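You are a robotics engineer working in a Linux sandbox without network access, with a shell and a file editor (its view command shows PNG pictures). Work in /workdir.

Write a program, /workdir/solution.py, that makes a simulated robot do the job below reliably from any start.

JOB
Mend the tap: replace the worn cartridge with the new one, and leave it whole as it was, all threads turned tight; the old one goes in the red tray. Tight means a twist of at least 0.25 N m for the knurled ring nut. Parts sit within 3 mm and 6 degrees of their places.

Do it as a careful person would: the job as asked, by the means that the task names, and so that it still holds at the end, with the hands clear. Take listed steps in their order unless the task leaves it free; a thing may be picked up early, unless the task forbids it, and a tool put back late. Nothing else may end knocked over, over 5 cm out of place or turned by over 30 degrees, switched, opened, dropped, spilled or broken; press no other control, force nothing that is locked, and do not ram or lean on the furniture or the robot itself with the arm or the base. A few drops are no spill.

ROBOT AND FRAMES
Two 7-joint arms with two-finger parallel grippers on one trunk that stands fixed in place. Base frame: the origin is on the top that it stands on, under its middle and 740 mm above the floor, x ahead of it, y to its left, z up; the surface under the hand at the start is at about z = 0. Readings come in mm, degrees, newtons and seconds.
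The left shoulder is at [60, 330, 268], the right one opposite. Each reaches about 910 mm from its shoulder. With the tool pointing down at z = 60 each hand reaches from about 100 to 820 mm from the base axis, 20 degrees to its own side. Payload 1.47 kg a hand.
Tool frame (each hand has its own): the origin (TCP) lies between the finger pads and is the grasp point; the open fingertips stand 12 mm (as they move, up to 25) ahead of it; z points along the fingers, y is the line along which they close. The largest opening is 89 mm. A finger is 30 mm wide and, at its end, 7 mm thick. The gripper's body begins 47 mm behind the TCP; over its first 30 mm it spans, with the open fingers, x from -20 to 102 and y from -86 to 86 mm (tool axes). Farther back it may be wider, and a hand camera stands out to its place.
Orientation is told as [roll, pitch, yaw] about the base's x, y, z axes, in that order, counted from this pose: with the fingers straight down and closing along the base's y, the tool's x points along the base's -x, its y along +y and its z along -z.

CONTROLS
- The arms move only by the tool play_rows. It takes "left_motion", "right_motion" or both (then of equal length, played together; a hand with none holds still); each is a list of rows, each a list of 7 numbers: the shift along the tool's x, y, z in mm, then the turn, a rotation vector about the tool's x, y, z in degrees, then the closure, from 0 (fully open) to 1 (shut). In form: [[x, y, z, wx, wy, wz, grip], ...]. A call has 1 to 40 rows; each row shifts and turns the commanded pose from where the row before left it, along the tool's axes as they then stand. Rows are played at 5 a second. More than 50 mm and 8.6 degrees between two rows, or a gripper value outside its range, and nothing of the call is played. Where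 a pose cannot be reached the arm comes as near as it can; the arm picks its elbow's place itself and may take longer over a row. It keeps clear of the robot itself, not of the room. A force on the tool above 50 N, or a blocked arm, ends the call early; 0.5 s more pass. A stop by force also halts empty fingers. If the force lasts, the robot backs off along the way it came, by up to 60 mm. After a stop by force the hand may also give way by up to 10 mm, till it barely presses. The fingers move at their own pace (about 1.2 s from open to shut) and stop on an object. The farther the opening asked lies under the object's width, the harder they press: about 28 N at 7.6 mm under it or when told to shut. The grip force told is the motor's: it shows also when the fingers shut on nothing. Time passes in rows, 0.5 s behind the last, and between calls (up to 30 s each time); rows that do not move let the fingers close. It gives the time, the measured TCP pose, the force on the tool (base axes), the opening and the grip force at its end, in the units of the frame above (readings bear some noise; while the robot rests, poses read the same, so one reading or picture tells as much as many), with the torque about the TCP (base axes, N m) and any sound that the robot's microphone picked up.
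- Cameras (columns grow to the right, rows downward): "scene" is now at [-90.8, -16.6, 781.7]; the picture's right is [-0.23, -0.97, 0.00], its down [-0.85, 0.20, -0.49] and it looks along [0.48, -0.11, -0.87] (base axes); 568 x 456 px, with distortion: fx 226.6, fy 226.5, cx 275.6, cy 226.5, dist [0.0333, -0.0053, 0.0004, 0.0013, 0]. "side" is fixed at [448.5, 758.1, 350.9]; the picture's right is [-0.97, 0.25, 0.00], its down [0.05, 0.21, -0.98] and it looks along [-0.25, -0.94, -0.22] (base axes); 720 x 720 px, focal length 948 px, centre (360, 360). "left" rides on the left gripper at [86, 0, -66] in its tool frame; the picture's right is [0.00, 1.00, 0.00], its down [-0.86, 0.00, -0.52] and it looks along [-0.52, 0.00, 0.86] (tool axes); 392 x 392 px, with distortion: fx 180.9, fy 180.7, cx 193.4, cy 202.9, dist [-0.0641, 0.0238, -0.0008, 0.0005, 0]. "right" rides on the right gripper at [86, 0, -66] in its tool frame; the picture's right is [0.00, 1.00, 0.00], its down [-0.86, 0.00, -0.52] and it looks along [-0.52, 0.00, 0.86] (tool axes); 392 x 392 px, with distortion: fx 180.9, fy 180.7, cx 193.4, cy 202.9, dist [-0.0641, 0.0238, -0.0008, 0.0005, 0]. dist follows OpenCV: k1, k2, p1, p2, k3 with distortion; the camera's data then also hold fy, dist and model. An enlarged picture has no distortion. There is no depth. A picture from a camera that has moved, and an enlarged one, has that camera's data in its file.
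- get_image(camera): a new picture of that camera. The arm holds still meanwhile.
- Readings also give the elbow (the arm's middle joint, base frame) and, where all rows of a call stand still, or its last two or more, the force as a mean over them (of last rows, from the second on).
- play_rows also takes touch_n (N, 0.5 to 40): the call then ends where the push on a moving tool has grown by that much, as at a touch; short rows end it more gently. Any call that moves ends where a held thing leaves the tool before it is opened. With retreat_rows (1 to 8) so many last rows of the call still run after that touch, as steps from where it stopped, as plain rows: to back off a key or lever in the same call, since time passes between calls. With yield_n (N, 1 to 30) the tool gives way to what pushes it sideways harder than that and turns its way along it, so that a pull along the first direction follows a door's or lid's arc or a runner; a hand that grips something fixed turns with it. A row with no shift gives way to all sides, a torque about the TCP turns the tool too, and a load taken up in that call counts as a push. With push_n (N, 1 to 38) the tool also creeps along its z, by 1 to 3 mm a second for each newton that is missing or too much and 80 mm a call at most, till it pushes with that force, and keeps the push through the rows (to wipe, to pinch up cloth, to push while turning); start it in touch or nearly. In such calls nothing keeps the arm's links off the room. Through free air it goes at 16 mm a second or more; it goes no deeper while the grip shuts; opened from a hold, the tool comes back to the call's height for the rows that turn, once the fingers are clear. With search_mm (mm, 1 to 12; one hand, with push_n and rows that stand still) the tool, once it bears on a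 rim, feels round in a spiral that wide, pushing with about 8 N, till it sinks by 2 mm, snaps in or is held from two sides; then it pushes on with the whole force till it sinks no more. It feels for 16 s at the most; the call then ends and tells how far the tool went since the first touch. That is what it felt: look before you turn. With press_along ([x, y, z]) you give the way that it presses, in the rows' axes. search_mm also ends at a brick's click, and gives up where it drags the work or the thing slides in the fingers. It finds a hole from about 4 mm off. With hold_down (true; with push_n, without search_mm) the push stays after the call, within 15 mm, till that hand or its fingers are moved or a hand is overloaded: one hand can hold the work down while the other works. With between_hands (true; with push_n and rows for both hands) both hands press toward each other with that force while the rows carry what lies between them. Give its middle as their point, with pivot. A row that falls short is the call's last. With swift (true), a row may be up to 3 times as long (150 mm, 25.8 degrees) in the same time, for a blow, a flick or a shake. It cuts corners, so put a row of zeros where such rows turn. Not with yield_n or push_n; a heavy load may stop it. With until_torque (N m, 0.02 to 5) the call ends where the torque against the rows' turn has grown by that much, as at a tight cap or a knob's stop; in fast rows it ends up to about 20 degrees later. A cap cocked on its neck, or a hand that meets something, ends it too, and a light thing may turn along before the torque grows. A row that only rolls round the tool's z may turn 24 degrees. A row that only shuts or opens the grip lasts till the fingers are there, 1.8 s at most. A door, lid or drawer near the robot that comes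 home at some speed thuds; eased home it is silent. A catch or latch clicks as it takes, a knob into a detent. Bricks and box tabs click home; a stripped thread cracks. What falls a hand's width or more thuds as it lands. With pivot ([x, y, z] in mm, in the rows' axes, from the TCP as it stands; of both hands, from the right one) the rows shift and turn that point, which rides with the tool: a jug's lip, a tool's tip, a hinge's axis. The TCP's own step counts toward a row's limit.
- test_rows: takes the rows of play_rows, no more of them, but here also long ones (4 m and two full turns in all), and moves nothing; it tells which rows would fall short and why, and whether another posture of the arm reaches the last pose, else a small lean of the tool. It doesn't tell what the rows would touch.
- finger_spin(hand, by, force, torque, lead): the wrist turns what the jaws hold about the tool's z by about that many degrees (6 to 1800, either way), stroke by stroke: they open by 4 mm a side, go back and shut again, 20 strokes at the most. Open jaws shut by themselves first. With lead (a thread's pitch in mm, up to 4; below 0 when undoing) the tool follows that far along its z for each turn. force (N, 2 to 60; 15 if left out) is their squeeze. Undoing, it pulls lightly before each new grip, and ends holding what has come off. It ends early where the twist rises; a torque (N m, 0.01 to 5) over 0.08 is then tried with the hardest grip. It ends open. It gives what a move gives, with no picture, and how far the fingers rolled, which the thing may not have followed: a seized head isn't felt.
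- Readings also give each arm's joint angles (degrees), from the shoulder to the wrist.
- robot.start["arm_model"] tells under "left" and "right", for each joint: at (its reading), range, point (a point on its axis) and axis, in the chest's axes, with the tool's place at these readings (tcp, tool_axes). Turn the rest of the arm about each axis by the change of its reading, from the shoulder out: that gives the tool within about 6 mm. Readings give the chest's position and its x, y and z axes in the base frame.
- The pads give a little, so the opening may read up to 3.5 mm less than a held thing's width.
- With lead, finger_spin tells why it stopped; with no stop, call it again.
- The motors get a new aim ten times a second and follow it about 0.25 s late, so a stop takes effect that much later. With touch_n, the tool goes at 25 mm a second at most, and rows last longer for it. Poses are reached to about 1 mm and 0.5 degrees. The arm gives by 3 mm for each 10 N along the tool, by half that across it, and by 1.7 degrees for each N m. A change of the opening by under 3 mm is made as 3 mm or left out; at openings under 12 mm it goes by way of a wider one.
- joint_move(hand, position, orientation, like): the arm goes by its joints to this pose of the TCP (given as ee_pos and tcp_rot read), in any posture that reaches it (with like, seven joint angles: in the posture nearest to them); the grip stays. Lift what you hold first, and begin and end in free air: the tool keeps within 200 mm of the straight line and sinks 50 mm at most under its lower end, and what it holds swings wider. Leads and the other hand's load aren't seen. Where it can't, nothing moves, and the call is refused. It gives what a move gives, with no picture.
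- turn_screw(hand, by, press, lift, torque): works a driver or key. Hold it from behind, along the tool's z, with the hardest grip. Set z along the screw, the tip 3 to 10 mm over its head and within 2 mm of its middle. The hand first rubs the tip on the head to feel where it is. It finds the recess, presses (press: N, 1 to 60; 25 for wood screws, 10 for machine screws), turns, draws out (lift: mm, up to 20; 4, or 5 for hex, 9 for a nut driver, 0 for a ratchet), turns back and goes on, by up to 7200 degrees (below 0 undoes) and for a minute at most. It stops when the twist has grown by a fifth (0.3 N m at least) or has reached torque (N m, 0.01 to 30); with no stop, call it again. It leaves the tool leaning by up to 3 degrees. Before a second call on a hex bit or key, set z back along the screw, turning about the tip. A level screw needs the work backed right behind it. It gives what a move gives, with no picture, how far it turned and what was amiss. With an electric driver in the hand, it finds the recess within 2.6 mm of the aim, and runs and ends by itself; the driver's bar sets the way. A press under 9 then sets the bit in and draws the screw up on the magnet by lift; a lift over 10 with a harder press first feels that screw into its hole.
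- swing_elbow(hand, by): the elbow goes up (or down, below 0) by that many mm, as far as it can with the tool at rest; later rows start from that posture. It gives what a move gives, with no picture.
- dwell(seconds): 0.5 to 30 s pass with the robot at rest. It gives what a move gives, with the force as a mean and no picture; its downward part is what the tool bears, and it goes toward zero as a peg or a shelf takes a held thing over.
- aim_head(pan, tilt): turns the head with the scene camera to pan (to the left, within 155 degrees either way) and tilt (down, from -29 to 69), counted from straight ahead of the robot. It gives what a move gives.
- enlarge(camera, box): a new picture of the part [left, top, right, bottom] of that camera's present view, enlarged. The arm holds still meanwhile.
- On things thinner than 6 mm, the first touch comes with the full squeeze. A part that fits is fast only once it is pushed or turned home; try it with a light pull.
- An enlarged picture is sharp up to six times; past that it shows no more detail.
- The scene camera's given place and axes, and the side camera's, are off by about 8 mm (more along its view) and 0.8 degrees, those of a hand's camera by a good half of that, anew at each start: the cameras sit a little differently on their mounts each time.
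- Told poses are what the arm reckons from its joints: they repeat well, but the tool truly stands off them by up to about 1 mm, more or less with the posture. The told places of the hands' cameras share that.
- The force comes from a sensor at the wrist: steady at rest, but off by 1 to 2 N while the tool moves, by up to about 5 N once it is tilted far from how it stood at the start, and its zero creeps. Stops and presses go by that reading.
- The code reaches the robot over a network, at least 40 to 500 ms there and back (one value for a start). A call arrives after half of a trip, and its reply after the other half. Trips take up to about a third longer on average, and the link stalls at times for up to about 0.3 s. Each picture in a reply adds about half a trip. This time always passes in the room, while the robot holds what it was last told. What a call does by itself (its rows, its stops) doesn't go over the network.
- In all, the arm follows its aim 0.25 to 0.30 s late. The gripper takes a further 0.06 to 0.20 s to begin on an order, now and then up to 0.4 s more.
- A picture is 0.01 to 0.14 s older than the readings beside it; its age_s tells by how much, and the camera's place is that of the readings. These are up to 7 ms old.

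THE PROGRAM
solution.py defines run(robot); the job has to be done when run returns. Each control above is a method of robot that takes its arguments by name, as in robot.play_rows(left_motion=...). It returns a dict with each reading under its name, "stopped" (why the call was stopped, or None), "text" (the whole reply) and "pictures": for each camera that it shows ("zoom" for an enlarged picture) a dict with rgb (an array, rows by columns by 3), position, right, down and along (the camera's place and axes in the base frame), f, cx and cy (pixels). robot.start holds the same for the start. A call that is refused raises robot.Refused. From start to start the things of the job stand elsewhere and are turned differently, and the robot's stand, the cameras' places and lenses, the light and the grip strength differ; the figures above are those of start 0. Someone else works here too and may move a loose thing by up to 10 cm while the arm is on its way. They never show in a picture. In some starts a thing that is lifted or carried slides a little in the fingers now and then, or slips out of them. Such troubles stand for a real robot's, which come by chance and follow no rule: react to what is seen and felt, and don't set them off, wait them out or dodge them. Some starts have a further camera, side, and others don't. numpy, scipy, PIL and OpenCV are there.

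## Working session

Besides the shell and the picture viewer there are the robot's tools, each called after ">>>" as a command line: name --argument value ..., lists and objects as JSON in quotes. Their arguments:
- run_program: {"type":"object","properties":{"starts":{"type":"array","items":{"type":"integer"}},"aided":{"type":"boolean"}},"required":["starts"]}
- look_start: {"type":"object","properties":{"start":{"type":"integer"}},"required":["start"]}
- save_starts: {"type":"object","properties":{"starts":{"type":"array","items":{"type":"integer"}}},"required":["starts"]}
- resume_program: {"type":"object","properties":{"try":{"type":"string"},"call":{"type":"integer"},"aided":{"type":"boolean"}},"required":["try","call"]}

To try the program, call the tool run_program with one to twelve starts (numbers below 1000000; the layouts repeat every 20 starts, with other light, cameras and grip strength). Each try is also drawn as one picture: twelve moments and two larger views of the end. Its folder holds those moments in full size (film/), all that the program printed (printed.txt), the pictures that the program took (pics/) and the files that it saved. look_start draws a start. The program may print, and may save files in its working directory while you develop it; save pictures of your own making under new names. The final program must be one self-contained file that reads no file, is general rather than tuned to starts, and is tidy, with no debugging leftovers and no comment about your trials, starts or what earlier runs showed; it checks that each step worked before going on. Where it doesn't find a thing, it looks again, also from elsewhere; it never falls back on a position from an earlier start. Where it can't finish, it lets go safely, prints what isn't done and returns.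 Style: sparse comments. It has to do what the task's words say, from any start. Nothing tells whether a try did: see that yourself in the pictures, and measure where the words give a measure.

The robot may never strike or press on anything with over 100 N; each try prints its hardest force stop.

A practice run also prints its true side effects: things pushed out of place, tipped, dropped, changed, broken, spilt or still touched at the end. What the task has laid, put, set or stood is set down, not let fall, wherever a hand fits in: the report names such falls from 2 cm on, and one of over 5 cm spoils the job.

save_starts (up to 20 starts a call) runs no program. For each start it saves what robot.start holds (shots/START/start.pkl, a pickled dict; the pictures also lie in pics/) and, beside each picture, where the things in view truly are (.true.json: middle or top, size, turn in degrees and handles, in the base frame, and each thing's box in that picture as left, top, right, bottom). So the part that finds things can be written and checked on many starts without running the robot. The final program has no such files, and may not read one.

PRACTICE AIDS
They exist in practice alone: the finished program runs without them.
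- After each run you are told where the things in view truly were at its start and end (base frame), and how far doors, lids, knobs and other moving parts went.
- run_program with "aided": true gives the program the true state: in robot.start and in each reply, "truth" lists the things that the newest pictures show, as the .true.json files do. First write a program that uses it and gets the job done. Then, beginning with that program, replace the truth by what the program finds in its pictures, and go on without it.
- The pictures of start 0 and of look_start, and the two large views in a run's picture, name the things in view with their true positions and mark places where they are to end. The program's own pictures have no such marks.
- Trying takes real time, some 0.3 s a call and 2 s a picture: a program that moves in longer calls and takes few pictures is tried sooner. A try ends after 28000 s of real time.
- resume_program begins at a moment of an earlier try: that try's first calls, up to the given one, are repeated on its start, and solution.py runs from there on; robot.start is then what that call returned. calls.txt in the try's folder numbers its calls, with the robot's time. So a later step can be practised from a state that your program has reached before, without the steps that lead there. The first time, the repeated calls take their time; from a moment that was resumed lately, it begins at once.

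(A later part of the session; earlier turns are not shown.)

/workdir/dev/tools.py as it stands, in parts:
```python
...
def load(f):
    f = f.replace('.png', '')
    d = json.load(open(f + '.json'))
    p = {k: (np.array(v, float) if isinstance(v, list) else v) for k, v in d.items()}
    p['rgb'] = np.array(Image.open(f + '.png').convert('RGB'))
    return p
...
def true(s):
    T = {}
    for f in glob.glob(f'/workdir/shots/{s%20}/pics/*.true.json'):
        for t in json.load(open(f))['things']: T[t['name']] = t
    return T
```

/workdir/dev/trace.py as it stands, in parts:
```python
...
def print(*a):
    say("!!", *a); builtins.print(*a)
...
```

```bash
cd /workdir && cat src/6_job.py; cat dev/trace.py
```

```text
# The job

LEAD, THREAD, STROKE, TIGHT = 1.5, 4, 160, 0.38


def yaws(first=0.0, step=15):
    return first + np.arange(-360, 450, step)


class Job(Bench):

    def grips(self, part):
        """Stances that take a standing part from above, each with a cost."""
        centre, options = part.pose(part.grip * UP), []
        if part is self.lever:
            return [(stance(centre, yaw), abs(wrap(yaw - part.pose.heading)) / 6) for yaw in yaws(part.pose.heading, 180)]
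        for yaw in yaws(part.pose.heading):
            goal, cost = stance(centre, yaw), 0
            if not self.on_tap(centre) and self.room(np.linspace(frame(goal)(EYE + 60 * UP), centre, 30), part) < 10:
                cost += 40
            if part is self.new:
                facing = (part.pose.heading - yaw) % 360
                cost += 0.3 * abs(facing - part.facing) + 100 * (not self.mountable(facing))
            options.append((goal, cost))
        return options

    def mountable(self, facing):
        """Whether a lug at this heading in the hand is in view and can be turned to the notch."""
        return abs(wrap(facing - 180)) < 36 and abs(wrap(self.tap.heading - facing - easy_yaw(self.tap.origin))) < 155

    def placing(self, foot, yaw):
        return stance(foot - turned(yaw) @ self.hold.origin, yaw)

    def grasp(self, part, grips):
        arm = self.arm
        arm.opening = part.opening
        for _ in range(3):
            expected = part.pose
            goal = self.approach(grips(part), 60, part)
            if self.on_tap(expected.origin):
                break
            self.confirm(part, 20)
            goal = carried(goal, expected, part.pose)
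            if span(part.pose.origin - expected.origin) < 6:
                break
        arm.reach(raised(goal, 60))
        if arm.move(goal, step=15, touch_n=6):
            raise Mishap("the hand met something")
        arm.reach(goal)
        zero = arm.force
        arm.jaws(0)
        self.held, self.hold = part, arm.hand.inverse() @ part.pose
        return zero

    def confirm(self, part, reach):
        pose = self.sight(part, part.pose, (reach, reach, 0))
        if not pose:
            raise Mishap("it is not where it was")
        part.pose = pose

    def check_width(self, part):
        if abs(self.arm.width - part.width) > 3:
            self.held = None
            raise Mishap("it is not held as it should be")

    def inspect(self, part):
        """Measure where the part sits in the hand."""
        self.check_width(part)
        hand = self.arm.hand
        guess = hand @ self.hold
        view = self.zoom(guess(0.55 * part.shape.height * UP), 48)
        pose = self.sight(part, guess, (4.5, 4.5, 7.5), "xyz", view)
        if pose and abs(pose.origin[2] - guess.origin[2]) < 2.5:
            pose = self.sight(part, guess, (4.5, 4.5, 0), "xy", view)
        if not pose:
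            self.held = None
            raise Mishap("it does not sit right in the hand")
        self.hold = hand.inverse() @ pose
        if part is self.new and abs(wrap(self.hold.heading - 180)) < 45:
            self.hold = hand.inverse() @ (find_lug(view, pose) or pose)

    def clear_of_tap(self, part):
        """How far the part is lifted from its seat to be free of the tap."""
        return (117 if part.shape is CARTRIDGE else 160) + 14 - part.seat

    def find_lug(self, part):
        for height in (170, 300, 240):
            options = [(stance(part.pose.origin - turned(yaw) @ EYE * FLAT + height * UP, yaw), 0) for yaw in yaws()]
            self.approach(options, 0, part)
            self.confirm(part, 25)
            pose = find_lug(self.zoom(part.pose(40 * UP), 30), part.pose)
            if pose:
                part.pose = pose
                return
        raise Mishap("its lug was not seen")

    def take(self, part):
        arm, on_tap = self.arm, self.on_tap(part.pose.origin)
        if part is self.new and not on_tap:
            self.find_lug(part)
        zero = self.grasp(part, self.grips)
        self.check_width(part)
        if on_tap and part is self.nut:
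            self.unscrew()
        elif on_tap:
            arm.bear(arm.position[2] + 8, 40, zero)
        height = part.seat + self.clear_of_tap(part) if on_tap else 40
        arm.move(raised(arm.aim, height - self.hold.origin[2] - arm.aim[2]), step=7)
        self.inspect(part)

    def regrip(self, foot, yaw):
        """Let the ring nut go, turn the hand and grip again. Returns the force on the empty hand."""
        arm, goal = self.arm, stance(self.tap((foot + self.nut.grip) * UP), yaw)
        arm.jaws(self.nut.width + 12)
        arm.reach(goal, turn=23)
        zero = arm.force
        arm.jaws(0)
        self.check_width(self.nut)
        self.hold = Pose(-self.nut.grip * UP)
        return zero

    def unscrew(self):
        arm, easy, foot = self.arm, easy_yaw(self.tap.origin), self.nut.pose.origin[2]
        for _ in range(14):
            zero = self.regrip(foot, easy - STROKE / 2)
            foot = min(foot + LEAD * STROKE / 360, self.nut.seat + 6)
            arm.move(self.placing(self.tap(foot * UP), easy + STROKE / 2))
            height = arm.position[2]
            arm.move(raised(arm.aim, 2.5), hold=2)
            if arm.position[2] - height > 1.5 and (arm.force - zero)[2] > -2.2:
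                return
            arm.move(raised(arm.aim, -2.5))
        raise Mishap("it does not come off its thread")

    def tighten(self):
        arm, easy, foot = self.arm, easy_yaw(self.tap.origin), self.arm.position[2] + self.hold.origin[2]
        for stroke in range(12):
            if stroke:
                self.regrip(foot, easy + STROKE / 2)
            foot = max(foot - LEAD * STROKE / 360, self.nut.seat)
            arm.move(raised(arm.aim, -1.5))
            if arm.move(self.placing(self.tap((foot - 1.5) * UP), easy - STROKE / 2), turn=6, until_torque=0.25):
                if self.snug():
                    return
        raise Mishap("it does not get tight")

    def snug(self):
        """Turn on a degree at a time until the mean twist is enough."""
        twists = []
        for _ in range(20):
            self.arm.move(self.arm.aim + stance((0, 0, 0), -1), hold=1)
            twists.append(self.arm.read("ft_torque")[2])
            self.arm.rest()
            twists.append(self.arm.read("ft_torque")[2])
            if len(twists) >= 6 and np.mean(twists[-6:]) > TIGHT:
                return True
        return False

    def release(self, part):
        arm = self.arm
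        part.pose = arm.hand @ self.hold
        arm.jaws(part.opening)
        self.held, arm.aim = None, arm.measured

    def set_down(self, part, foot, yaw):
        arm = self.arm
        self.inspect(part)
        goal = self.placing(foot, yaw)
        arm.reach(raised(goal, 30), within=1, step=self.pace)
        self.check_width(part)
        if not arm.move(raised(goal, -6), step=2.5, touch_n=3):
            raise Mishap("it did not touch down")
        if arm.position[2] > goal[2] + 8:
            raise Mishap("something is in the way")
        self.release(part)
        part.pose.origin[2] = foot[2]
        arm.move(raised(arm.aim, 60), step=20)
        self.confirm(part, 6)

    def spots(self, part):
        """Free places near the tap, nearest first."""
        points = self.tap.origin + lattice(around(300, 20), np.arange(-380, 70, 20), [0])
        points = points[(span(points - SHOULDER) > 240) & (span(points) > 190) & (span(points * [1, -1, 1] - SHOULDER) > 260)]
        points = points[self.room(points[:, None] + np.outer(range(10, 90, 20), UP), part) > 65]
        return points[np.argsort(span(points - self.tap.origin))]

    def park(self, part):
        refused = []
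        for _ in range(4):
            options = []
            for spot in [s for s in self.spots(part) if all(span(s - other) > 60 for other in refused)][:50]:
                for yaw in easy_yaw(spot) + around(120, 30):
                    goal = self.placing(spot, yaw)
                    room = self.room(part.shape.corners(frame(goal) @ self.hold), part)
                    turn = 0 if part.facing is None else wrap(yaw + self.hold.heading - part.facing - easy_yaw(spot))
                    options.append((goal, 0.2 * span(spot - self.tap.origin) + 3 * max(0, 45 - room) + 0.2 * abs(turn)))
            goal = self.approach(options, 90, part)
            spot = frame(goal)(self.hold.origin) * FLAT
            view = self.look()
            ground = frame(raised(goal, -goal[2]))(lattice(around(30, 5), around(45, 5), [0]))
            if view.sample(view.colour("table"), ground[None]).mean() > 0.85:
                return self.set_down(part, spot, goal[3])
            refused.append(spot)
        raise Mishap("there is no free place for it")

    def find_tray(self):
        region = Solid.post(self.tray @ Pose(-UP), 150, 50)
        tray = Plan([self.look()], 14).match(TRAY, range(0, 180, 10), region, 0.6)
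        if not tray:
            found = (Plan(views, 14).match(TRAY, range(0, 180, 10), region, 0.6) for views in self.sweep())
            tray = next(filter(None, found), None)
        if not tray:
            raise GiveUp("the tray is gone")
        moved, self.tray = span(tray.origin - self.tray.origin), tray
        return moved

    def scrap(self, part):
        for _ in range(3):
            goal = self.approach([(self.placing(self.tray(4 * UP), yaw), 0) for yaw in yaws()], 110, part)
            if self.find_tray() < 15:
                return self.set_down(part, self.tray(4 * UP), goal[3])
        raise Mishap("the tray does not stay put")

    def mount(self, part):
        arm, seat, lift = self.arm, self.seat(part), self.clear_of_tap(part)
        if part is self.new and not self.mountable(self.hold.heading):
            raise Mishap("it has to be gripped anew to turn its lug")
        if part.facing is not None:
            choices = yaws(seat.heading - self.hold.heading, 360)
        else:
            choices = [easy_yaw(seat.origin) + STROKE / 2] if part is self.nut else yaws()
        yaw = self.approach([(self.placing(seat.origin, yaw), 0) for yaw in choices], lift, part)[3]
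        self.inspect(part)
        if part.facing is not None:
            yaw += wrap(seat.heading - self.hold.heading - yaw)
        goal = self.placing(seat.origin, yaw)
        if part is self.nut:
            goal = raised(goal, THREAD)
        arm.reach(raised(goal, lift - 5), within=0.4)
        zero, arm.sounds = arm.force, ""
        arm.move(goal, step=3, touch_n=3)
        arm.bear(goal[2], {self.nut: 5, self.new: 28}.get(part, 16), zero)
        if arm.position[2] > goal[2] + 6:
            arm.move(raised(goal, lift), step=7)
            raise Mishap("it does not go on")
        arm.relax()
        if part is self.nut:
            self.tighten()
        self.release(part)
        part.pose = seat
        if part is not self.nut:
            self.press(part)
        arm.move(raised(arm.aim, 205 - arm.aim[2]), step=20)
        self.check_seat(part)

    def press(self, part):
        """Press a part home with the fingertips."""
        arm = self.arm
        goal = stance(self.tap((part.seat + part.shape.height + FINGERTIPS) * UP), arm.aim[3])
        arm.reach(raised(goal, 12))
        arm.jaws(part.tips)
        zero = arm.force
        arm.move(raised(goal, -4), step=2, touch_n=3)
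        if "snap" not in arm.sounds:
            arm.bear(goal[2] - 4, 24 if part is self.new else 40, zero)
        proud = arm.position[2] - goal[2]
        arm.move(raised(arm.measured, 10), step=10)
        arm.jaws(part.opening)
        if abs(proud) > 2 or (part is not self.new and "snap" not in arm.sounds):
            raise Mishap("it is not home")

    def check_seat(self, part):
        seat = self.seat(part)
        if part is self.new:
            self.approach([(stance(self.tap(205 * UP), seat.heading - 180 + turn), abs(turn)) for turn in around(30, 10)], 0, part)
        view = self.zoom(seat(0.6 * part.shape.height * UP), 45)
        pose = self.sight(part, seat, (3, 3, 0), "xy", view)
        if pose and part is self.new:
            pose = find_lug(view, pose)
        if not pose or span(pose.origin - seat.origin) > 2.5 or abs(wrap(pose.heading - seat.heading)) > 4.5:
            raise Mishap("it does not sit right")

    def recover(self, part):
        raise GiveUp("no recovery yet")

    def transfer(self, part, finish):
        for attempt in range(6):
            try:
                if attempt:
                    self.recover(part)
                self.take(part)
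                return finish(part)
            except Mishap as trouble:
                print(f"{part.name}: {trouble}")
        raise GiveUp(f"the {part.name} could not be handled")

    def steps(self):
        return [("take the lever off", self.lever, self.park),
                ("take the dome off", self.dome, self.park),
                ("unscrew the ring nut", self.nut, self.park),
                ("put the worn cartridge in the tray", self.worn, self.scrap),
                ("fit the new cartridge", self.new, self.mount),
                ("tighten the ring nut", self.nut, self.mount),
                ("snap the dome on", self.dome, self.mount),
                ("snap the lever on", self.lever, self.mount)]

    def withdraw(self):
        self.arm.move(raised(self.arm.aim, max(0, 300 - self.arm.aim[2])))


def run(robot):
    job = Job(robot)
    steps = job.steps()
    try:
        job.survey()
        while steps:
            job.transfer(*steps[0][1:])
            steps.pop(0)
    except (GiveUp, Mishap, robot.Refused) as trouble:
        print(f"Stopped: {trouble}. Not done: {', '.join(step[0] for step in steps)}.")
    job.withdraw()


# ---- development tracing ----
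import pickle, builtins, traceback, time, zlib
np.set_printoptions(precision=1, suppress=True, linewidth=200)
LOG, TRUTH, JOB = [], {}, []
NAMES = {"lever": "mixer lever", "dome": "chrome dome", "ring nut": "knurled ring nut", "worn cartridge": "worn cartridge", "new cartridge": "new cartridge"}
def say(*a):
    open("log.txt", "a").write(" ".join(map(str, a)) + "\n")
def print(*a):
    say("!!", *a); builtins.print(*a)
def true_pose(name):
    t = TRUTH.get(NAMES.get(name, name))
    if not t: return None
    off = {"lever": 33.5, "new cartridge": 1.5, "worn cartridge": 1.5}.get(name, 0)
    return Pose(np.array([*t["centre"][:2], t["foot_top_z"][0]]) - off * unit(t["yaw"] - 90), turned(t["yaw"] - 90))
def versus(name, pose):
    t = true_pose(name)
    if t is None or pose is None: return ""
    T = TRUTH[NAMES.get(name, name)]
    if T["tilt"] > 8: return f"TILTED {T['centre']} {T['tilt']} yaw {T['yaw']} z {T['foot_top_z']}"
    return f"err {pose.origin - t.origin}" + (f" {wrap(pose.heading - t.heading):.1f}deg" if name in ("lever", "new cartridge") else "") + (f" tilt {T['tilt']}" if T["tilt"] > 1 else "")
class Spy:
    def __init__(s, robot): s.robot, s.start, s.Refused, s.n = robot, robot.start, robot.Refused, 0; s.note(robot.start)
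    def note(s, r):
        t = r.get("truth") or []
        if isinstance(t, dict): t = t.get("things", [])
        TRUTH.update({x["name"]: x for x in t})
    def __getattr__(s, name):
        def call(**kw):
            if HOOK: HOOK[0](s, name, kw)
            r = getattr(s.robot, name)(**kw); s.n += 1
            if r.get("pictures"): s.note(r)
            extra = [l for l in r["text"].split("\n") if not l.startswith(("t:", "left_", "right_", "chest", "head", "every row", "left j", "right j"))]
            extra = [l for l in extra if "asked" not in l and name != "swing_elbow" and name not in ("get_image", "enlarge")]
            if extra: say(f"   #{s.n} {name}", [e[:230] for e in extra])
            for p in (r.get("pictures") or {}).values():
                LOG.append({"tag": "/".join(STACK[-3:]), "n": s.n, "pic": p, "T": dict(TRUTH), "error": JOB[0].error, "green": JOB[0].green, "aim": JOB[0].arm.measured, "tap": JOB[0].tap and (JOB[0].tap.origin, JOB[0].tap.heading), "kind": name})
            return r
        return call
STACK, HOOK, SCORES = [], [], []
_fit = fit
def fit(*a, **k):
    r = _fit(*a, **k); SCORES.append(round(float(r[1]), 2)); return r
def state():
    a = JOB[0].arm
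    return f"#{a.robot.n} t={a.reply['t']:.0f} at {a.measured[:5]} F={a.force} w={a.width}"
def traced(cls, name, after=None, quiet=False):
    inner = getattr(cls, name)
    def outer(self, *a, **k):
        part = next((x for x in a if isinstance(x, Part)), None)
        STACK.append(name + (":" + part.name.split()[0] if part and len(STACK) < 2 else "")); t0 = time.time(); del SCORES[:]
        try:
            r = inner(self, *a, **k)
            if not quiet: say("  " * (len(STACK) - 1) + name, part.name if part else "", after(self, r, part, a) if after else state(), f"[{time.time() - t0:.0f}s]" if time.time() - t0 > 15 else "")
            return r
        except Exception as e:
            if not getattr(e, "told", 0): say("  " * (len(STACK) - 1) + name, "RAISED", repr(e), state(), SCORES); e.told = 1
            raise
        finally: STACK.pop()
    setattr(cls, name, outer)
def flat_err(pose, name, shift=0):
    t = TRUTH.get(name)
    return None if not (pose and t) else (pose(np.array([shift, 0, 0])) - t["centre"])[:2]
traced(Bench, "lay_out", lambda s, r, p, a: f"views {len(a[0])} tap {s.tap and (s.tap.origin, round(s.tap.heading))} {flat_err(s.tap, 'chrome dome')} tray {s.tray and s.tray.origin} {flat_err(s.tray, 'red tray')} leaflet {s.leaflet and s.leaflet.origin} {flat_err(s.leaflet, 'leaflet', 96)} new {s.new.pose and s.new.pose.origin} {flat_err(s.new.pose, 'new cartridge')}")
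traced(Bench, "calibrate", lambda s, r, p, a: f"error {s.error} tap {s.tap.origin} {s.tap.heading:.1f} {flat_err(s.tap, 'chrome dome')}")
traced(Bench, "sight", lambda s, r, p, a: f"{SCORES} {r and r.origin} {r and round(r.heading, 1)} {versus(p.name, r)}")
traced(Bench, "approach", lambda s, r, p, a: f"{r[:5]} strain {r[3] - easy_yaw(r):.0f} room {s.room(frame(r)(hull(p.opening)), p, not s.on_tap(r)):.0f} q {s.arm.read('joint angles')}")
traced(Arm, "bear", lambda s, r, p, a: f"to {a[0]:.1f} dF {s.force - a[2]} {state()}")
traced(Job, "inspect", lambda s, r, p, a: f"hold {s.hold.origin} {s.hold.heading:.1f} {versus(p.name, s.arm.hand @ s.hold)}")
traced(Job, "find_lug", lambda s, r, p, a: versus(p.name, p.pose))
traced(Job, "find_tray", lambda s, r, p, a: f"moved {r:.0f} {flat_err(s.tray, 'red tray')}")
traced(Job, "snug", lambda s, r, p, a: f"{r} T {s.arm.read('ft_torque')[2]:.2f} {state()}")
for n in ("transfer", "grasp", "regrip", "release", "press", "check_seat", "recover", "survey"): traced(Job, n)
for n in ("take", "park", "scrap", "mount"): traced(Job, n, quiet=True)
_init = Job.__init__
def init(self, robot): JOB.append(self); _init(self, robot)
Job.__init__ = init
_run = run
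def run(robot):
    try: _run(Spy(robot))
    except Exception: say("!!EXC", traceback.format_exc())
    finally: open("log.pkl", "wb").write(pickle.dumps(LOG))
```

```bash
cd /workdir && ls runs | tail -30 && ls runs/019_start1 runs/019_start1/* | head -60 && cat dev/off.py lm.py && cat runs/018_start11/log.txt | cut -c1-220 | head -150
```

```text
014_start6
014_start7
014_start8
014_start9
015_start3
015_start8
016_start11
016_start13
016_start14
016_start16
016_start17
016_start18
016_start19
016_start20
016_start21
016_start23
016_start27
016_start8
017_start11
018_start11
019_start0
019_start1
019_start2
019_start3
019_start4
019_start5
019_start6
019_start7
019_start8
019_start9
runs/019_start1/film.png
runs/019_start1/log.pkl
runs/019_start1/log.txt
runs/019_start1/printed.txt
runs/019_start1/solution.py

runs/019_start1:
film
film.png
log.pkl
log.txt
pics
printed.txt
solution.py

runs/019_start1/film:
00_0s.png
01_0s.png
02_0s.png
03_0s.png
04_0s.png
05_0s.png
06_1s.png
07_1s.png
08_1s.png
09_1s.png
10_1s.png
11_1s.png

runs/019_start1/pics:
000_left.json
000_left.png
000_right.json
000_right.png
000_scene.json
000_scene.png
000_side.json
000_side.png
import sys,glob,pickle,os,time
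sys.path.insert(0,'/workdir/dev')
for f in sorted(glob.glob('/workdir/src/[12]_*.py')): exec(open(f).read())
np.set_printoptions(precision=1, suppress=True, linewidth=170)
from PIL import Image
SH={'mixer lever':LEVER,'chrome dome':DOME,'knurled ring nut':NUT,'worn cartridge':CARTRIDGE,'new cartridge':CARTRIDGE}
def tpose(T,name):
    t=T[name]; off={"mixer lever": 33.5, "new cartridge": 1.5, "worn cartridge": 1.5}.get(name, 0)
    return Pose(np.array([*t['centre'][:2],t['foot_top_z'][0]])-off*unit(t['yaw']-90),turned(t['yaw']-90))
def green(L):
    v=View(L[1]['pic'],np.zeros(6),0); return np.median(v.tint()[:220].reshape(-1,2),0)
def draw(v,shape,pose,txt=''):
    im=cv2.resize(v.picture['rgb'],None,fx=1,fy=1).copy()
    for u in v.project(pose(shape.outline(pose.inverse()(v.eye))[0])): cv2.circle(im,tuple(np.int32(np.round(u))),1,(255,0,255),-1)
    cv2.putText(im,txt,(4,16),0,0.5,(255,255,0),1); return im
def sheet(ims,cols=5,size=392):
    ims=[cv2.resize(i,(size,size),interpolation=cv2.INTER_AREA) for i in ims]; cols=min(cols,len(ims)); ims+=[ims[0]*0]*(-len(ims)%cols)
    Image.fromarray(np.vstack([np.hstack(ims[i:i+cols]) for i in range(0,len(ims),cols)])).save('/tmp/a.png')
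import sys,pickle,re
from PIL import Image, ImageDraw
# lm.py size cols key regex runs...
sz,cols,key,rx=int(sys.argv[1]),int(sys.argv[2]),sys.argv[3],sys.argv[4]
ims=[]
for run in sys.argv[5:]:
    L=pickle.load(open(run+'/log.pkl','rb'))
    for i,r in enumerate(L):
        if re.search(rx,f"{i}:{r['tag']}"):
            for k in key.split(','):
                if k in r: ims.append((f"{run[5:]} {i} {r['tag']}",r[k]['rgb']))
cols=min(cols,len(ims))
W=Image.new('RGB',(sz*cols,sz*((len(ims)+cols-1)//cols))); d=ImageDraw.Draw(W)
for k,(t,a) in enumerate(ims):
    im=Image.fromarray(a); s=sz/max(im.size)
    W.paste(im.resize((int(im.width*s),int(im.height*s)),Image.LANCZOS),(sz*(k%cols),sz*(k//cols)))
    d.text((sz*(k%cols)+3,sz*(k//cols)+3),t,fill=(255,255,0))
W.save('/tmp/a.png'); print(len(ims))
   #1 play_rows ["right joints allow a turn about the tool's z of: [360.0, -40.0]"]
   #2 play_rows ["right joints allow a turn about the tool's z of: [310.0, -50.0]"]
   #3 play_rows ["left joints allow a turn about the tool's z of: [90.0, -350.0]"]
   #5 play_rows ["left joints allow a turn about the tool's z of: [130.0, -340.0]"]
   #6 swing_elbow ['left hand out of reach, approached as far as the arm can: row 1']
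   #7 play_rows ["left joints allow a turn about the tool's z of: [130.0, -340.0]"]
   #10 play_rows ["left joints allow a turn about the tool's z of: [70.0, -300.0]"]
   #11 play_rows ["left joints allow a turn about the tool's z of: [70.0, -300.0]"]
   #14 play_rows ["left joints allow a turn about the tool's z of: [260.0, -90.0]"]
   #15 play_rows ["left joints allow a turn about the tool's z of: [260.0, -90.0]"]
  lay_out  views 3 tap (array([272.,  92.,   0.]), 174) [ 2. -8.] tray [ 324. -116.    0.] [-15.   7.] leaflet [444. 146.   0.] [4. 7.] new [340.   0.   0.] [-13.  -4.] 
   #17 play_rows ["right joints allow a turn about the tool's z of: [330.0, -30.0]"]
   #19 play_rows ["left joints allow a turn about the tool's z of: [360.0, -120.0]"]
   #20 play_rows ["left joints allow a turn about the tool's z of: [360.0, -110.0]"]
    sight lever [np.float64(0.53)] [267.6 106.4 149. ] 179.3 err [-1.9  6.4  5. ] -0.7deg 
   #23 play_rows ["left joints allow a turn about the tool's z of: [360.0, -120.0]"]
   #24 play_rows ["left joints allow a turn about the tool's z of: [350.0, -110.0]"]
    sight lever [np.float64(0.52)] [267.3 106.6 146. ] 178.3 err [-2.2  6.6  2. ] -1.7deg 
   #27 play_rows ["left joints allow a turn about the tool's z of: [280.0, -180.0]"]
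   #28 play_rows ["left joints allow a turn about the tool's z of: [280.0, -180.0]"]
    sight lever [np.float64(0.66)] [273.7 105.8 143.8] -179.8 err [ 4.2  5.8 -0.2] 0.2deg 
   #31 play_rows ["left joints allow a turn about the tool's z of: [200.0, -260.0]"]
   #32 swing_elbow ['left hand out of reach, approached as far as the arm can: row 1']
   #33 play_rows ["left joints allow a turn about the tool's z of: [200.0, -260.0]"]
    sight lever [np.float64(0.48)] [270.6  99.5 144. ] 178.7 err [ 1.1 -0.5 -0. ] -1.3deg 
   #36 play_rows ["left joints allow a turn about the tool's z of: [130.0, -330.0]"]
   #37 swing_elbow ['left hand out of reach, approached as far as the arm can: row 1']
   #38 play_rows ["left joints allow a turn about the tool's z of: [130.0, -330.0]"]
    sight lever [np.float64(0.55)] [270.4 100.1 143.9] 179.4 err [ 0.9  0.1 -0.1] -0.6deg 
   #41 play_rows ["left joints allow a turn about the tool's z of: [140.0, -330.0]"]
   #42 play_rows ["left joints allow a turn about the tool's z of: [140.0, -330.0]"]
    sight lever [np.float64(0.52)] [270.5 100.2 144.4] 179.3 err [1.  0.2 0.4] -0.7deg 
   #45 play_rows ["left joints allow a turn about the tool's z of: [250.0, -220.0]"]
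   #46 play_rows ["left joints allow a turn about the tool's z of: [250.0, -220.0]"]
    sight lever [np.float64(0.59)] [270.6  99.9 143.8] 179.7 err [ 1.1 -0.1 -0.2] -0.3deg 
  calibrate  error [ 6.  -0.   7.4 -0.2 -0.1 -0.4] tap [270.4 100.    0. ] 179.4 [ 0.4 -0. ] [23s]
  lay_out  views 3 tap (array([270.4, 100. ,   0. ]), 179) [ 0.4 -0. ] tray [ 341.3 -126.7    0. ] [ 2.3 -3.7] leaflet [440. 140.   0.] [0. 1.] new [340.   4.   0.] [-13.   0.] 
survey  #47 t=52 at [270.3 100.2 249.9 131.8   0. ] F=[0.2 0.3 0.3] w=88.8 [41s]
   #49 play_rows ["left joints allow a turn about the tool's z of: [300.0, -180.0]"]
   #50 play_rows ["left joints allow a turn about the tool's z of: [290.0, -180.0]"]
      approach lever [270.4 100.  167.  179.4   0. ] strain 47 room 90 q [ 22.9 -33.8  21.4 145.6  12.8  67.   35.2] 
   #51 play_rows ["left joints allow a turn about the tool's z of: [290.0, -180.0]"]
   #52 play_rows ["left joints allow a turn about the tool's z of: [270.0, -170.0]"]
   #53 play_rows ["left joints allow a turn about the tool's z of: [270.0, -170.0]"]
   #54 play_rows ["left joints allow a turn about the tool's z of: [270.0, -170.0]"]
    grasp lever #54 t=63 at [270.2  99.7 167.2 179.4  -0.1] F=[-0.2  0.2  0.4] w=41.6 
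   #55 play_rows ["left joints allow a turn about the tool's z of: [270.0, -170.0]"]
   #56 play_rows ["left joints allow a turn about the tool's z of: [280.0, -170.0]"]
   #57 play_rows ["left joints allow a turn about the tool's z of: [280.0, -170.0]"]
   #58 play_rows ["left joints allow a turn about the tool's z of: [280.0, -170.0]", 'heard: pop']
    bear  to 175.2 dF [-2.4  2.  -1.3] #58 t=69 at [270.9  99.4 174.7 179.4  -0.2] F=[-2.6  2.1 -1.2] w=41.6 
   #59 play_rows ["left joints allow a turn about the tool's z of: [280.0, -170.0]"]
      sight lever [np.float64(0.76)] [270.8  99.2 174.1] -179.4 err [0.3 0.2 0.1] 0.6deg 
      sight lever [np.float64(0.76)] [270.6  99.3 173.9] -179.4 err [ 0.1  0.3 -0.1] 0.6deg 
    inspect lever hold [  0.1  -0.1 -23.2] 1.2 err [ 0.1  0.3 -0.1] 0.6deg 
   #62 play_rows ["left joints allow a turn about the tool's z of: [170.0, -220.0]"]
   #63 play_rows ["left joints allow a turn about the tool's z of: [170.0, -170.0]"]
    approach lever [190.3 -60.1  23.2 108.5   0. ] strain 0 room 47 q [ 38.8  -1.1  32.8 138.8   0.8  42.1  -0.4] 
      sight lever [np.float64(0.68)] [190.2 -59.3  89.8] 109.6 err [ 0.3  0.4 -0.2] 0.6deg 
      sight lever [np.float64(0.68)] [190.2 -59.2  89.7] 109.6 err [ 0.3  0.5 -0.3] 0.6deg 
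    inspect lever hold [  0.5  -0.4 -23.2] 1.0 err [ 0.3  0.5 -0.3] 0.6deg 
   #66 play_rows ["left joints allow a turn about the tool's z of: [220.0, -170.0]"]
   #67 play_rows ["left joints allow a turn about the tool's z of: [220.0, -180.0]"]
   #68 play_rows ["left joints allow a turn about the tool's z of: [220.0, -180.0]"]
    release lever #68 t=84 at [190.1 -60.9  24.2 108.6   0. ] F=[-0.1  0.2  0.3] w=60.5 
   #69 play_rows ["left joints allow a turn about the tool's z of: [180.0, -170.0]"]
    sight lever [np.float64(0.56)] [190.8 -62.    0. ] 108.6 err [ 0.9 -0.4  0. ] -0.4deg 
transfer lever #70 t=85 at [189.3 -61.1  84.9 108.6   0.1] F=[0.1 0.3 0.2] w=60.5 [35s]
   #72 play_rows ["left joints allow a turn about the tool's z of: [170.0, -220.0]"]
   #73 play_rows ["left joints allow a turn about the tool's z of: [240.0, -220.0]"]
   #74 play_rows ["left joints allow a turn about the tool's z of: [240.0, -220.0]"]
      approach dome [270.4 100.  131.  134.4   0. ] strain 2 room 94 q [ 29.  -30.6  17.3 150.3  10.1  59.6  -6.9] 
   #75 play_rows ["left joints allow a turn about the tool's z of: [240.0, -220.0]"]
   #76 play_rows ["left joints allow a turn about the tool's z of: [240.0, -220.0]"]
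   #77 play_rows ["left joints allow a turn about the tool's z of: [240.0, -220.0]"]
   #78 play_rows ["left joints allow a turn about the tool's z of: [220.0, -220.0]"]
   #79 play_rows ["left joints allow a turn about the tool's z of: [220.0, -220.0]"]
   #80 play_rows ["left joints allow a turn about the tool's z of: [220.0, -220.0]"]
    grasp dome #80 t=100 at [270.  100.1 131.1 134.6   0. ] F=[-0.1  0.3  0.6] w=52.4 
   #81 play_rows ["left joints allow a turn about the tool's z of: [220.0, -220.0]"]
   #82 play_rows ["left joints allow a turn about the tool's z of: [230.0, -220.0]"]
   #83 play_rows ["left joints allow a turn about the tool's z of: [230.0, -220.0]"]
   #84 play_rows ["left joints allow a turn about the tool's z of: [230.0, -220.0]", 'heard: pop']
    bear  to 139.1 dF [ 0.1  0.  -0.2] #84 t=105 at [271.2  99.1 138.7 134.6   0. ] F=[0.  0.1 0. ] w=52.4 
   #85 play_rows ["left joints allow a turn about the tool's z of: [240.0, -220.0]"]
      sight dome [np.float64(0.64)] [271.6  98.2 175. ] 179.4 err [ 0.6 -0.8  1. ] 
      sight dome [np.float64(0.61)] [271.3  98.7 174.4] 179.4 err [ 0.3 -0.3  0.4] 
    inspect dome hold [ -0.7   0.2 -26.1] 44.8 err [ 0.3 -0.3  0.4] 
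   #88 play_rows ["left joints allow a turn about the tool's z of: [190.0, -180.0]"]
   #89 play_rows ["left joints allow a turn about the tool's z of: [200.0, -180.0]"]
    approach dome [ 470.1 -199.3   26.1  127.8    0. ] strain -0 room 51 q [ 40.   48.   19.9  67.5 -16.   66.8   7.7] 
      sight dome [np.float64(0.66)] [ 471.  -200.    90.3] 172.6 err [ 1.  -1.   1.3] 
      sight dome [np.float64(0.59)] [ 470.4 -199.2   89.4] 172.6 err [ 0.4 -0.2  0.4] 
    inspect dome hold [ -0.1   0.  -26.1] 44.8 err [ 0.4 -0.2  0.4] 
   #92 play_rows ["left joints allow a turn about the tool's z of: [200.0, -190.0]"]
   #93 play_rows ["left joints allow a turn about the tool's z of: [200.0, -190.0]"]
   #94 play_rows ["left joints allow a turn about the tool's z of: [200.0, -190.0]"]
    release dome #94 t=124 at [ 470.8 -199.9   26.2  127.7    0.1] F=[-0.2  0.3  0.3] w=70.5 
   #95 play_rows ["left joints allow a turn about the tool's z of: [200.0, -190.0]"]
    sight dome [np.float64(0.58)] [ 471.4 -200.     0. ] 172.5 err [ 0.4 -0.   0. ] 
transfer dome #96 t=125 at [ 470.6 -198.8   85.3  127.7    0. ] F=[-0.1  0.7 -0.3] w=70.5 [35s]
   #98 play_rows ["left joints allow a turn about the tool's z of: [190.0, -180.0]"]
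   #99 play_rows ["left joints allow a turn about the tool's z of: [240.0, -220.0]"]
   #100 play_rows ["left joints allow a turn about the tool's z of: [240.0, -220.0]"]
      approach ring nut [270.4 100.  132.  134.4   0. ] strain 2 room 93 q [ 28.9 -30.9  17.4 150.2  10.2  59.8  -6.6] 
   #101 play_rows ["left joints allow a turn about the tool's z of: [240.0, -220.0]"]
   #102 play_rows ["left joints allow a turn about the tool's z of: [240.0, -220.0]"]
   #103 play_rows ["left joints allow a turn about the tool's z of: [240.0, -220.0]"]
   #104 play_rows ["left joints allow a turn about the tool's z of: [220.0, -220.0]"]
   #105 play_rows ["left joints allow a turn about the tool's z of: [220.0, -220.0]"]
   #106 play_rows ["left joints allow a turn about the tool's z of: [220.0, -220.0]"]
   #107 play_rows ["left joints allow a turn about the tool's z of: [220.0, -220.0]"]
    grasp ring nut #107 t=142 at [270.5  99.5 131.8 134.5   0. ] F=[-3.5  0.1  1.3] w=45.1 
   #108 play_rows ["left joints allow a turn about the tool's z of: [220.0, -220.0]"]
   #109 play_rows ["left joints allow a turn about the tool's z of: [140.0, -300.0]"]
   #110 play_rows ["left joints allow a turn about the tool's z of: [140.0, -300.0]"]
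   #111 play_rows ["left joints allow a turn about the tool's z of: [140.0, -300.0]"]
    regrip  #111 t=148 at [270.1  99.8 131.6  52.5   0. ] F=[-0.3  0.5  0.1] w=44.8 
   #112 play_rows ["left joints allow a turn about the tool's z of: [300.0, -140.0]"]
   #113 play_rows ["left joints allow a turn about the tool's z of: [300.0, -140.0]"]
   #114 play_rows ["left joints allow a turn about the tool's z of: [300.0, -140.0]"]
   #115 play_rows ["left joints allow a turn about the tool's z of: [300.0, -140.0]"]
   #116 play_rows ["left joints allow a turn about the tool's z of: [140.0, -300.0]"]
   #117 play_rows ["left joints allow a turn about the tool's z of: [140.0, -300.0]"]
   #118 play_rows ["left joints allow a turn about the tool's z of: [140.0, -300.0]"]
    regrip  #118 t=162 at [270.5 100.  132.5  52.7  -0.2] F=[-2.   2.1  1.9] w=45.1 
   #119 play_rows ["left joints allow a turn about the tool's z of: [300.0, -140.0]"]
   #120 play_rows ["left joints allow a turn about the tool's z of: [300.0, -140.0]"]
   #121 play_rows ["left joints allow a turn about the tool's z of: [300.0, -140.0]"]
   #122 play_rows ["left joints allow a turn about the tool's z of: [300.0, -140.0]"]
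   #123 play_rows ["left joints allow a turn about the tool's z of: [140.0, -300.0]"]
   #124 play_rows ["left joints allow a turn about the tool's z of: [140.0, -300.0]"]
   #125 play_rows ["left joints allow a turn about the tool's z of: [140.0, -300.0]"]
   #126 play_rows ["left joints allow a turn about the tool's z of: [140.0, -300.0]"]
    regrip  #126 t=178 at [270.2  99.7 133.7  52.2  -0.3] F=[-0.5  0.7  0.3] w=44.0 
   #127 play_rows ["left joints allow a turn about the tool's z of: [300.0, -140.0]"]
   #128 play_rows ["left joints allow a turn about the tool's z of: [300.0, -140.0]"]
   #129 play_rows ["left joints allow a turn about the tool's z of: [300.0, -140.0]"]
   #130 play_rows ["left joints allow a turn about the tool's z of: [300.0, -140.0]"]
   #131 play_rows ["left joints allow a turn about the tool's z of: [140.0, -300.0]"]
   #132 play_rows ["left joints allow a turn about the tool's z of: [140.0, -300.0]"]
   #133 play_rows ["left joints allow a turn about the tool's z of: [140.0, -300.0]"]
    regrip  #133 t=192 at [270.4 100.1 133.9  52.7  -0.1] F=[-2.   1.8  3.1] w=44.8 
   #134 play_rows ["left joints allow a turn about the tool's z of: [300.0, -140.0]"]
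   #135 play_rows ["left joints allow a turn about the tool's z of: [300.0, -140.0]"]
   #136 play_rows ["left joints allow a turn about the tool's z of: [300.0, -140.0]"]
   #137 play_rows ["left joints allow a turn about the tool's z of: [300.0, -140.0]"]
   #138 play_rows ["left joints allow a turn about the tool's z of: [140.0, -300.0]"]
   #139 play_rows ["left joints allow a turn about the tool's z of: [140.0, -300.0]"]
   #140 play_rows ["left joints allow a turn about the tool's z of: [140.0, -300.0]"]
```

View /workdir/start0/pics/000_side.png

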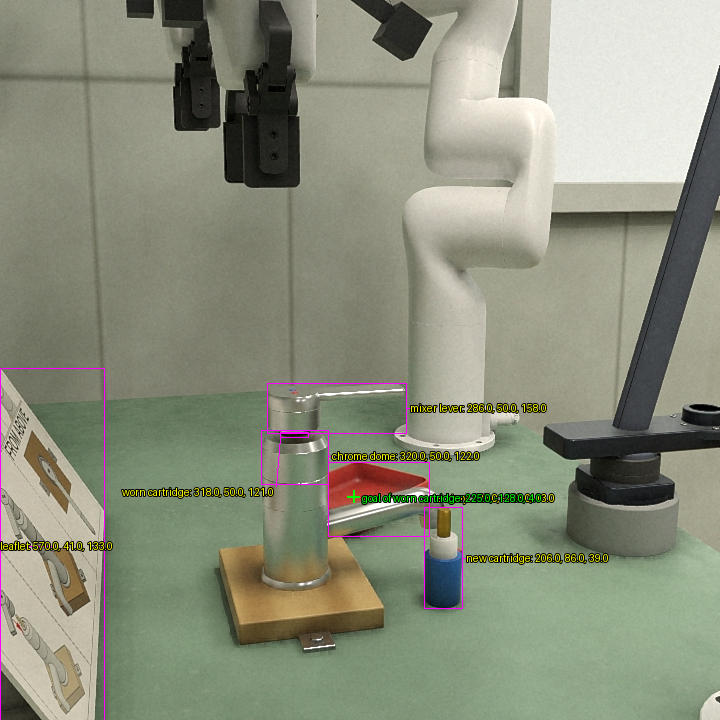

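```bash
cd /workdir && cat dev/world.py | head -60; ls shots/0 shots/0/pics; python3 - <<'E'
import json,glob
for s in range(20):
    T={}
    for f in glob.glob(f'shots/{s}/pics/*.true.json'):
        d=json.load(open(f)); d=d if isinstance(d,list) else d.get('things',d)
        for t in d: T[t['name']]=t
    g=lambda n: (tuple(round(x) for x in T[n]['centre'][:2]),round(T[n]['yaw'])) if n in T else None
    print(s,'tap',g('chrome dome'),'new',g('new cartridge'),'tray',g('red tray'),'leaf',g('leaflet'), [n for n in T if n not in ('chrome dome','new cartridge','red tray','leaflet','mixer lever','worn cartridge','knurled ring nut')])
E
for i in 0 2 3 4 5 6 7 8 9; do echo == $i; grep -v "joints allow" runs/019_start$i/log.txt | tail -4 | cut -c1-250; done
```

```text
def unit(deg):
    return np.array([math.cos(math.radians(deg)), math.sin(math.radians(deg))])
def wrap(deg):
    return (deg + 180) % 360 - 180
def block(xs, ys, hs):
    return np.array([(x, y, -h) for x in xs for y in ys for h in hs], float)
def hull(opening):
    w = opening / 2
    parts = [block([-20, 0, 20], [-45, -22, 0, 22, 45], [47]), block([-38, 0, 38], [-50, -25, 0, 25, 50], [77, 120, 160]),
             block([70, 87, 104], [-20, 0, 20], [47, 75, 100]), block([50], [-12, 12], [90, 130]), block([-50, 0, 50], [-50, 0, 50], [200, 250])]
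    for s in (-1, 1):
        parts += [block([-15, 0, 15], [s * w, s * (w + 12)], [-24, -10, 5]), block([-14, 14], [s * w, s * (w + 24)], [22]),
                  block([-14, 14], [s * (w + 21), s * (w + 42)], [42, 60, 77])]
    return np.vstack(parts)
class World:
    def __init__(s):
        s.solids = {"robot": [("post", (60, 330), 66, 340), ("post", (60, -330), 66, 340), ("post", (0, 0), 54, 45),
                              ("box", (0, 0), 0, (80, 28), 110), ("box", (-40, 0), 0, (55, 25), 800)]}
    def gap(s, P, skip=()):
        best = np.full(P.shape[:-1], 1e3)
        for name, solids in s.solids.items():
            if name in skip: continue
            for kind, c, *rest in solids:
                d = P[..., :2] - c
                if kind == "post":
                    flat = np.linalg.norm(d, axis=-1) - rest[0]
                else:
                    a, b = d @ unit(rest[0]), d @ unit(rest[0] + 90)
                    ea, eb = np.abs(a) - rest[1][0], np.abs(b) - rest[1][1]
                    flat = np.hypot(np.maximum(ea, 0), np.maximum(eb, 0)) + np.minimum(np.maximum(ea, eb), 0)
                up = P[..., 2] - rest[-1]
                g = np.hypot(np.maximum(flat, 0), np.maximum(up, 0)) + np.minimum(np.maximum(flat, up), 0)
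                if kind == "sheet":
                    g = np.maximum(g, P[..., 2] * 0.451 - (a + rest[1][0]) * 0.892)
                best = np.minimum(best, g)
        return best
    def room(s, p, R, pts, skip=()):
        return float(s.gap(np.asarray(p) + pts @ R.T, skip).min())
shots/0:
pics
start.pkl

shots/0/pics:
000_left.json
000_left.png
000_left.true.json
000_right.json
000_right.png
000_right.true.json
000_scene.json
000_scene.png
000_scene.true.json
000_side.json
000_side.png
000_side.true.json
0 tap ((320, 50), -90) new ((206, 86), -69) tray ((225, -128), 38) leaf ((570, 41), -90) ['scrap']
1 tap ((220, 150), -90) new ((393, 35), 47) tray ((271, -191), -107) leaf ((462, 320), -106) ['scrap']
2 tap ((170, 200), -90) new ((202, -14), 87) tray None leaf ((413, 230), -89) ['scrap']
3 tap ((170, 150), -90) new ((249, 61), -167) tray ((257, -53), -102) leaf ((445, 312), -70) ['scrap']
4 tap ((320, 50), -90) new ((249, 113), 60) tray ((386, -154), -135) leaf ((631, 95), -100) ['scrap']
5 tap ((170, 150), -90) new ((218, 40), -81) tray ((188, -78), -126) leaf ((435, 241), -76) ['scrap', 'contact glue tube']
6 tap ((220, 150), -90) new ((293, -21), -7) tray ((277, -179), -69) leaf ((492, 273), -74) ['scrap', 'contact glue tube']
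7 tap ((170, 150), -90) new ((267, 181), -100) tray None leaf ((504, 131), -88) ['scrap']
8 tap ((270, 250), -90) new ((165, 116), -72) tray ((357, 55), -83) leaf ((511, 395), -87) ['scrap']
9 tap ((320, 150), -90) new ((257, 39), -165) tray ((264, -150), -85) leaf ((561, 299), -107) ['scrap', 'contact glue tube']
10 tap ((220, 200), -90) new ((319, 210), 103) tray ((165, -12), -103) leaf ((512, 223), -85) ['scrap', 'contact glue tube']
11 tap ((270, 100), -90) new ((353, 4), -16) tray ((339, -123), 143) leaf ((536, 139), -90) ['scrap']
12 tap ((170, 100), -90) new ((191, -41), 149) tray ((142, -165), -109) leaf ((386, 137), -72) ['scrap', 'contact glue tube']
13 tap ((270, 100), -90) new ((346, -12), -111) tray ((188, -111), -136) leaf ((495, 218), -86) ['scrap']
14 tap ((220, 150), -90) new ((231, 4), 93) tray ((129, -37), -2) leaf ((487, 345), -111) ['scrap']
15 tap ((170, 150), -90) new ((111, -1), 177) tray None leaf ((423, 204), -78) ['scrap', 'contact glue tube']
16 tap ((220, 150), -90) new ((344, 221), 32) tray ((271, -38), 109) leaf ((504, 164), -97) ['scrap', 'contact glue tube']
17 tap ((170, 150), -90) new ((256, -1), -72) tray None leaf ((426, 158), -82) ['scrap']
18 tap ((170, 150), -90) new ((285, 145), 39) tray ((151, -81), 59) leaf ((467, 330), -78) ['scrap']
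19 tap ((270, 100), -90) new ((358, -27), 163) tray ((241, -130), -61) leaf ((561, 158), -88) ['scrap']
== 0
  mount RAISED Mishap('it has to be gripped anew to turn its lug') #217 t=296 at [207.2  87.  107.8  95.6   0.2] F=[-0.3 -0.3 -0.1] w=21.2 []
!! new cartridge: it has to be gripped anew to turn its lug
  recover RAISED GiveUp('no recovery yet') #217 t=296 at [207.2  87.  107.8  95.6   0.2] F=[-0.3 -0.3 -0.1] w=21.2 []
!! Stopped: no recovery yet. Not done: fit the new cartridge, tighten the ring nut, snap the dome on, snap the lever on.
== 2
    arm, on_tap = self.arm, self.on_tap(part.pose.origin)
                                        ^^^^^^^^^^^^^^^^
AttributeError: 'NoneType' object has no attribute 'origin'

== 3
Refused: -0.0011261261261261701 is not a number from 0 to 1

== 4
    approach RAISED Mishap('the hand has no room') #213 t=282 at [321.   50.4 198.1 213.1   0. ] F=[ 0.1  0.  -0.4] w=45.1 []
!! ring nut: the hand has no room
  recover RAISED GiveUp('no recovery yet') #213 t=282 at [321.   50.4 198.1 213.1   0. ] F=[ 0.1  0.  -0.4] w=45.1 []
!! Stopped: no recovery yet. Not done: unscrew the ring nut, put the worn cartridge in the tray, fit the new cartridge, tighten the ring nut, snap the dome on, snap the lever on.
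== 5
Refused: -0.0011261261261261701 is not a number from 0 to 1

== 6
  take RAISED Mishap('stopped in row 5 (left hand): the held thing left the tool; the commanded pose is now the measured one') #277 t=394 at [199.8 -50.2  53.8  95.1  -0.2] F=[ 0.6 -1.  -0.5] w=22.0 [0.89]
!! ring nut: stopped in row 5 (left hand): the held thing left the tool; the commanded pose is now the measured one
  recover RAISED GiveUp('no recovery yet') #277 t=394 at [199.8 -50.2  53.8  95.1  -0.2] F=[ 0.6 -1.  -0.5] w=22.0 []
!! Stopped: no recovery yet. Not done: tighten the ring nut, snap the dome on, snap the lever on.
== 7
    approach RAISED Mishap('the hand has no room') #227 t=305 at [171.5 148.9 198.9 119.7   0. ] F=[ 0.2  0.2 -0.6] w=22.0 []
!! worn cartridge: the hand has no room
  recover RAISED GiveUp('no recovery yet') #227 t=305 at [171.5 148.9 198.9 119.7   0. ] F=[ 0.2  0.2 -0.6] w=22.0 []
!! Stopped: no recovery yet. Not done: put the worn cartridge in the tray, fit the new cartridge, tighten the ring nut, snap the dome on, snap the lever on.
== 8
    approach RAISED Mishap('stopped in row 4 (left hand): the held thing left the tool; the commanded pose is now the measured one') #99 t=127 at [490.5  49.7 148.1 177.   -0.3] F=[0.3 0.7 0.5] w=14.1 []
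!! dome: stopped in row 4 (left hand): the held thing left the tool; the commanded pose is now the measured one
  recover RAISED GiveUp('no recovery yet') #99 t=127 at [490.5  49.7 148.1 177.   -0.3] F=[0.3 0.7 0.5] w=14.1 []
!! Stopped: no recovery yet. Not done: take the dome off, unscrew the ring nut, put the worn cartridge in the tray, fit the new cartridge, tighten the ring nut, snap the dome on, snap the lever on.
== 9
      approach RAISED Mishap('the hand has no room') #260 t=392 at [321.7 150.3 205.5   0.   -0.7] F=[ 0.2  0.  -0.3] w=40.8 []
!! new cartridge: the hand has no room
  recover RAISED GiveUp('no recovery yet') #260 t=392 at [321.7 150.3 205.5   0.   -0.7] F=[ 0.2  0.  -0.3] w=40.8 []
!! Stopped: no recovery yet. Not done: fit the new cartridge, tighten the ring nut, snap the dome on, snap the lever on.
```

```bash
cd /workdir && grep -l "left the tool" runs/*/*.txt | head -20; ls runs/019_start8; grep -i "thud" runs/*/*.txt | cut -c1-200 | head -20; head -5 runs/019_start8/calls.txt; tail -3 runs/019_start8/calls.txt; ls runs/019_start8/film runs/019_start8/pics | head -40
```

```text
runs/013_start2/printed.txt
runs/014_start10/log.txt
runs/014_start3/log.txt
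runs/014_start5/log.txt
runs/014_start7/log.txt
runs/014_start8/log.txt
runs/015_start8/log.txt
runs/016_start14/log.txt
runs/018_start11/log.txt
runs/018_start11/printed.txt
runs/019_start6/log.txt
runs/019_start6/printed.txt
runs/019_start8/log.txt
runs/019_start8/printed.txt
runs/019_start9/log.txt
calls.txt
film
film.png
log.pkl
log.txt
pics
printed.txt
solution.py
runs/014_start8/log.txt:!!travel: t=91.9 pos=[228.8  29.3 209.9] rpy=[ 0.2 -0.2  0.2] cz=209.9 F=[-0.3  0.1  0.2] T=[-0.02 -0.03 -0.01] w=31.3 gf=1.0  ['heard: thud', 'stopped in row 7 (left hand): th
runs/015_start8/log.txt:!!travel: t=94.5 pos=[216.6  50.5 211.3] rpy=[  0.   -0.1 125.7] cz=211.3 F=[-0.3  0.1 -0.1] T=[-0.03 -0.02 -0.01] w=31.9 gf=1.4  ['heard: thud', 'stopped in row 8 (left hand):
runs/015_start8/log.txt:!!LOST chrome dome: t=94.5 pos=[216.6  50.5 211.3] rpy=[  0.   -0.1 125.7] cz=211.3 F=[-0.3  0.1 -0.1] T=[-0.03 -0.02 -0.01] w=31.9 gf=1.4  ['heard: thud', 'stopped in row 8 (l
runs/019_start8/log.txt:   #99 play_rows ['heard: thud', 'stopped in row 4 (left hand): the held thing left the tool; the commanded pose is now the measured one']
1 1.2 s play_rows
2 2.8 s play_rows
3 4.6 s play_rows
4 5.6 s play_rows
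5 5.7 s test_rows
98 125.4 s play_rows
99 126.8 s play_rows
100 128.4 s play_rows
runs/019_start8/film:
00_0s.png
01_14s.png
02_26s.png
03_33s.png
04_45s.png
05_60s.png
06_71s.png
07_86s.png
08_101s.png
09_107s.png
10_120s.png
11_128s.png

runs/019_start8/pics:
000_left.json
000_left.png
000_right.json
000_right.png
000_scene.json
000_scene.png
000_side.json
000_side.png
011_left.json
011_left.png
016_left.json
016_left.png
022_left.json
022_left.png
028_zoom.json
028_zoom.png
032_zoom.json
032_zoom.png
038_zoom.json
038_zoom.png
045_zoom.json
045_zoom.png
051_zoom.json
051_zoom.png
056_zoom.json
```

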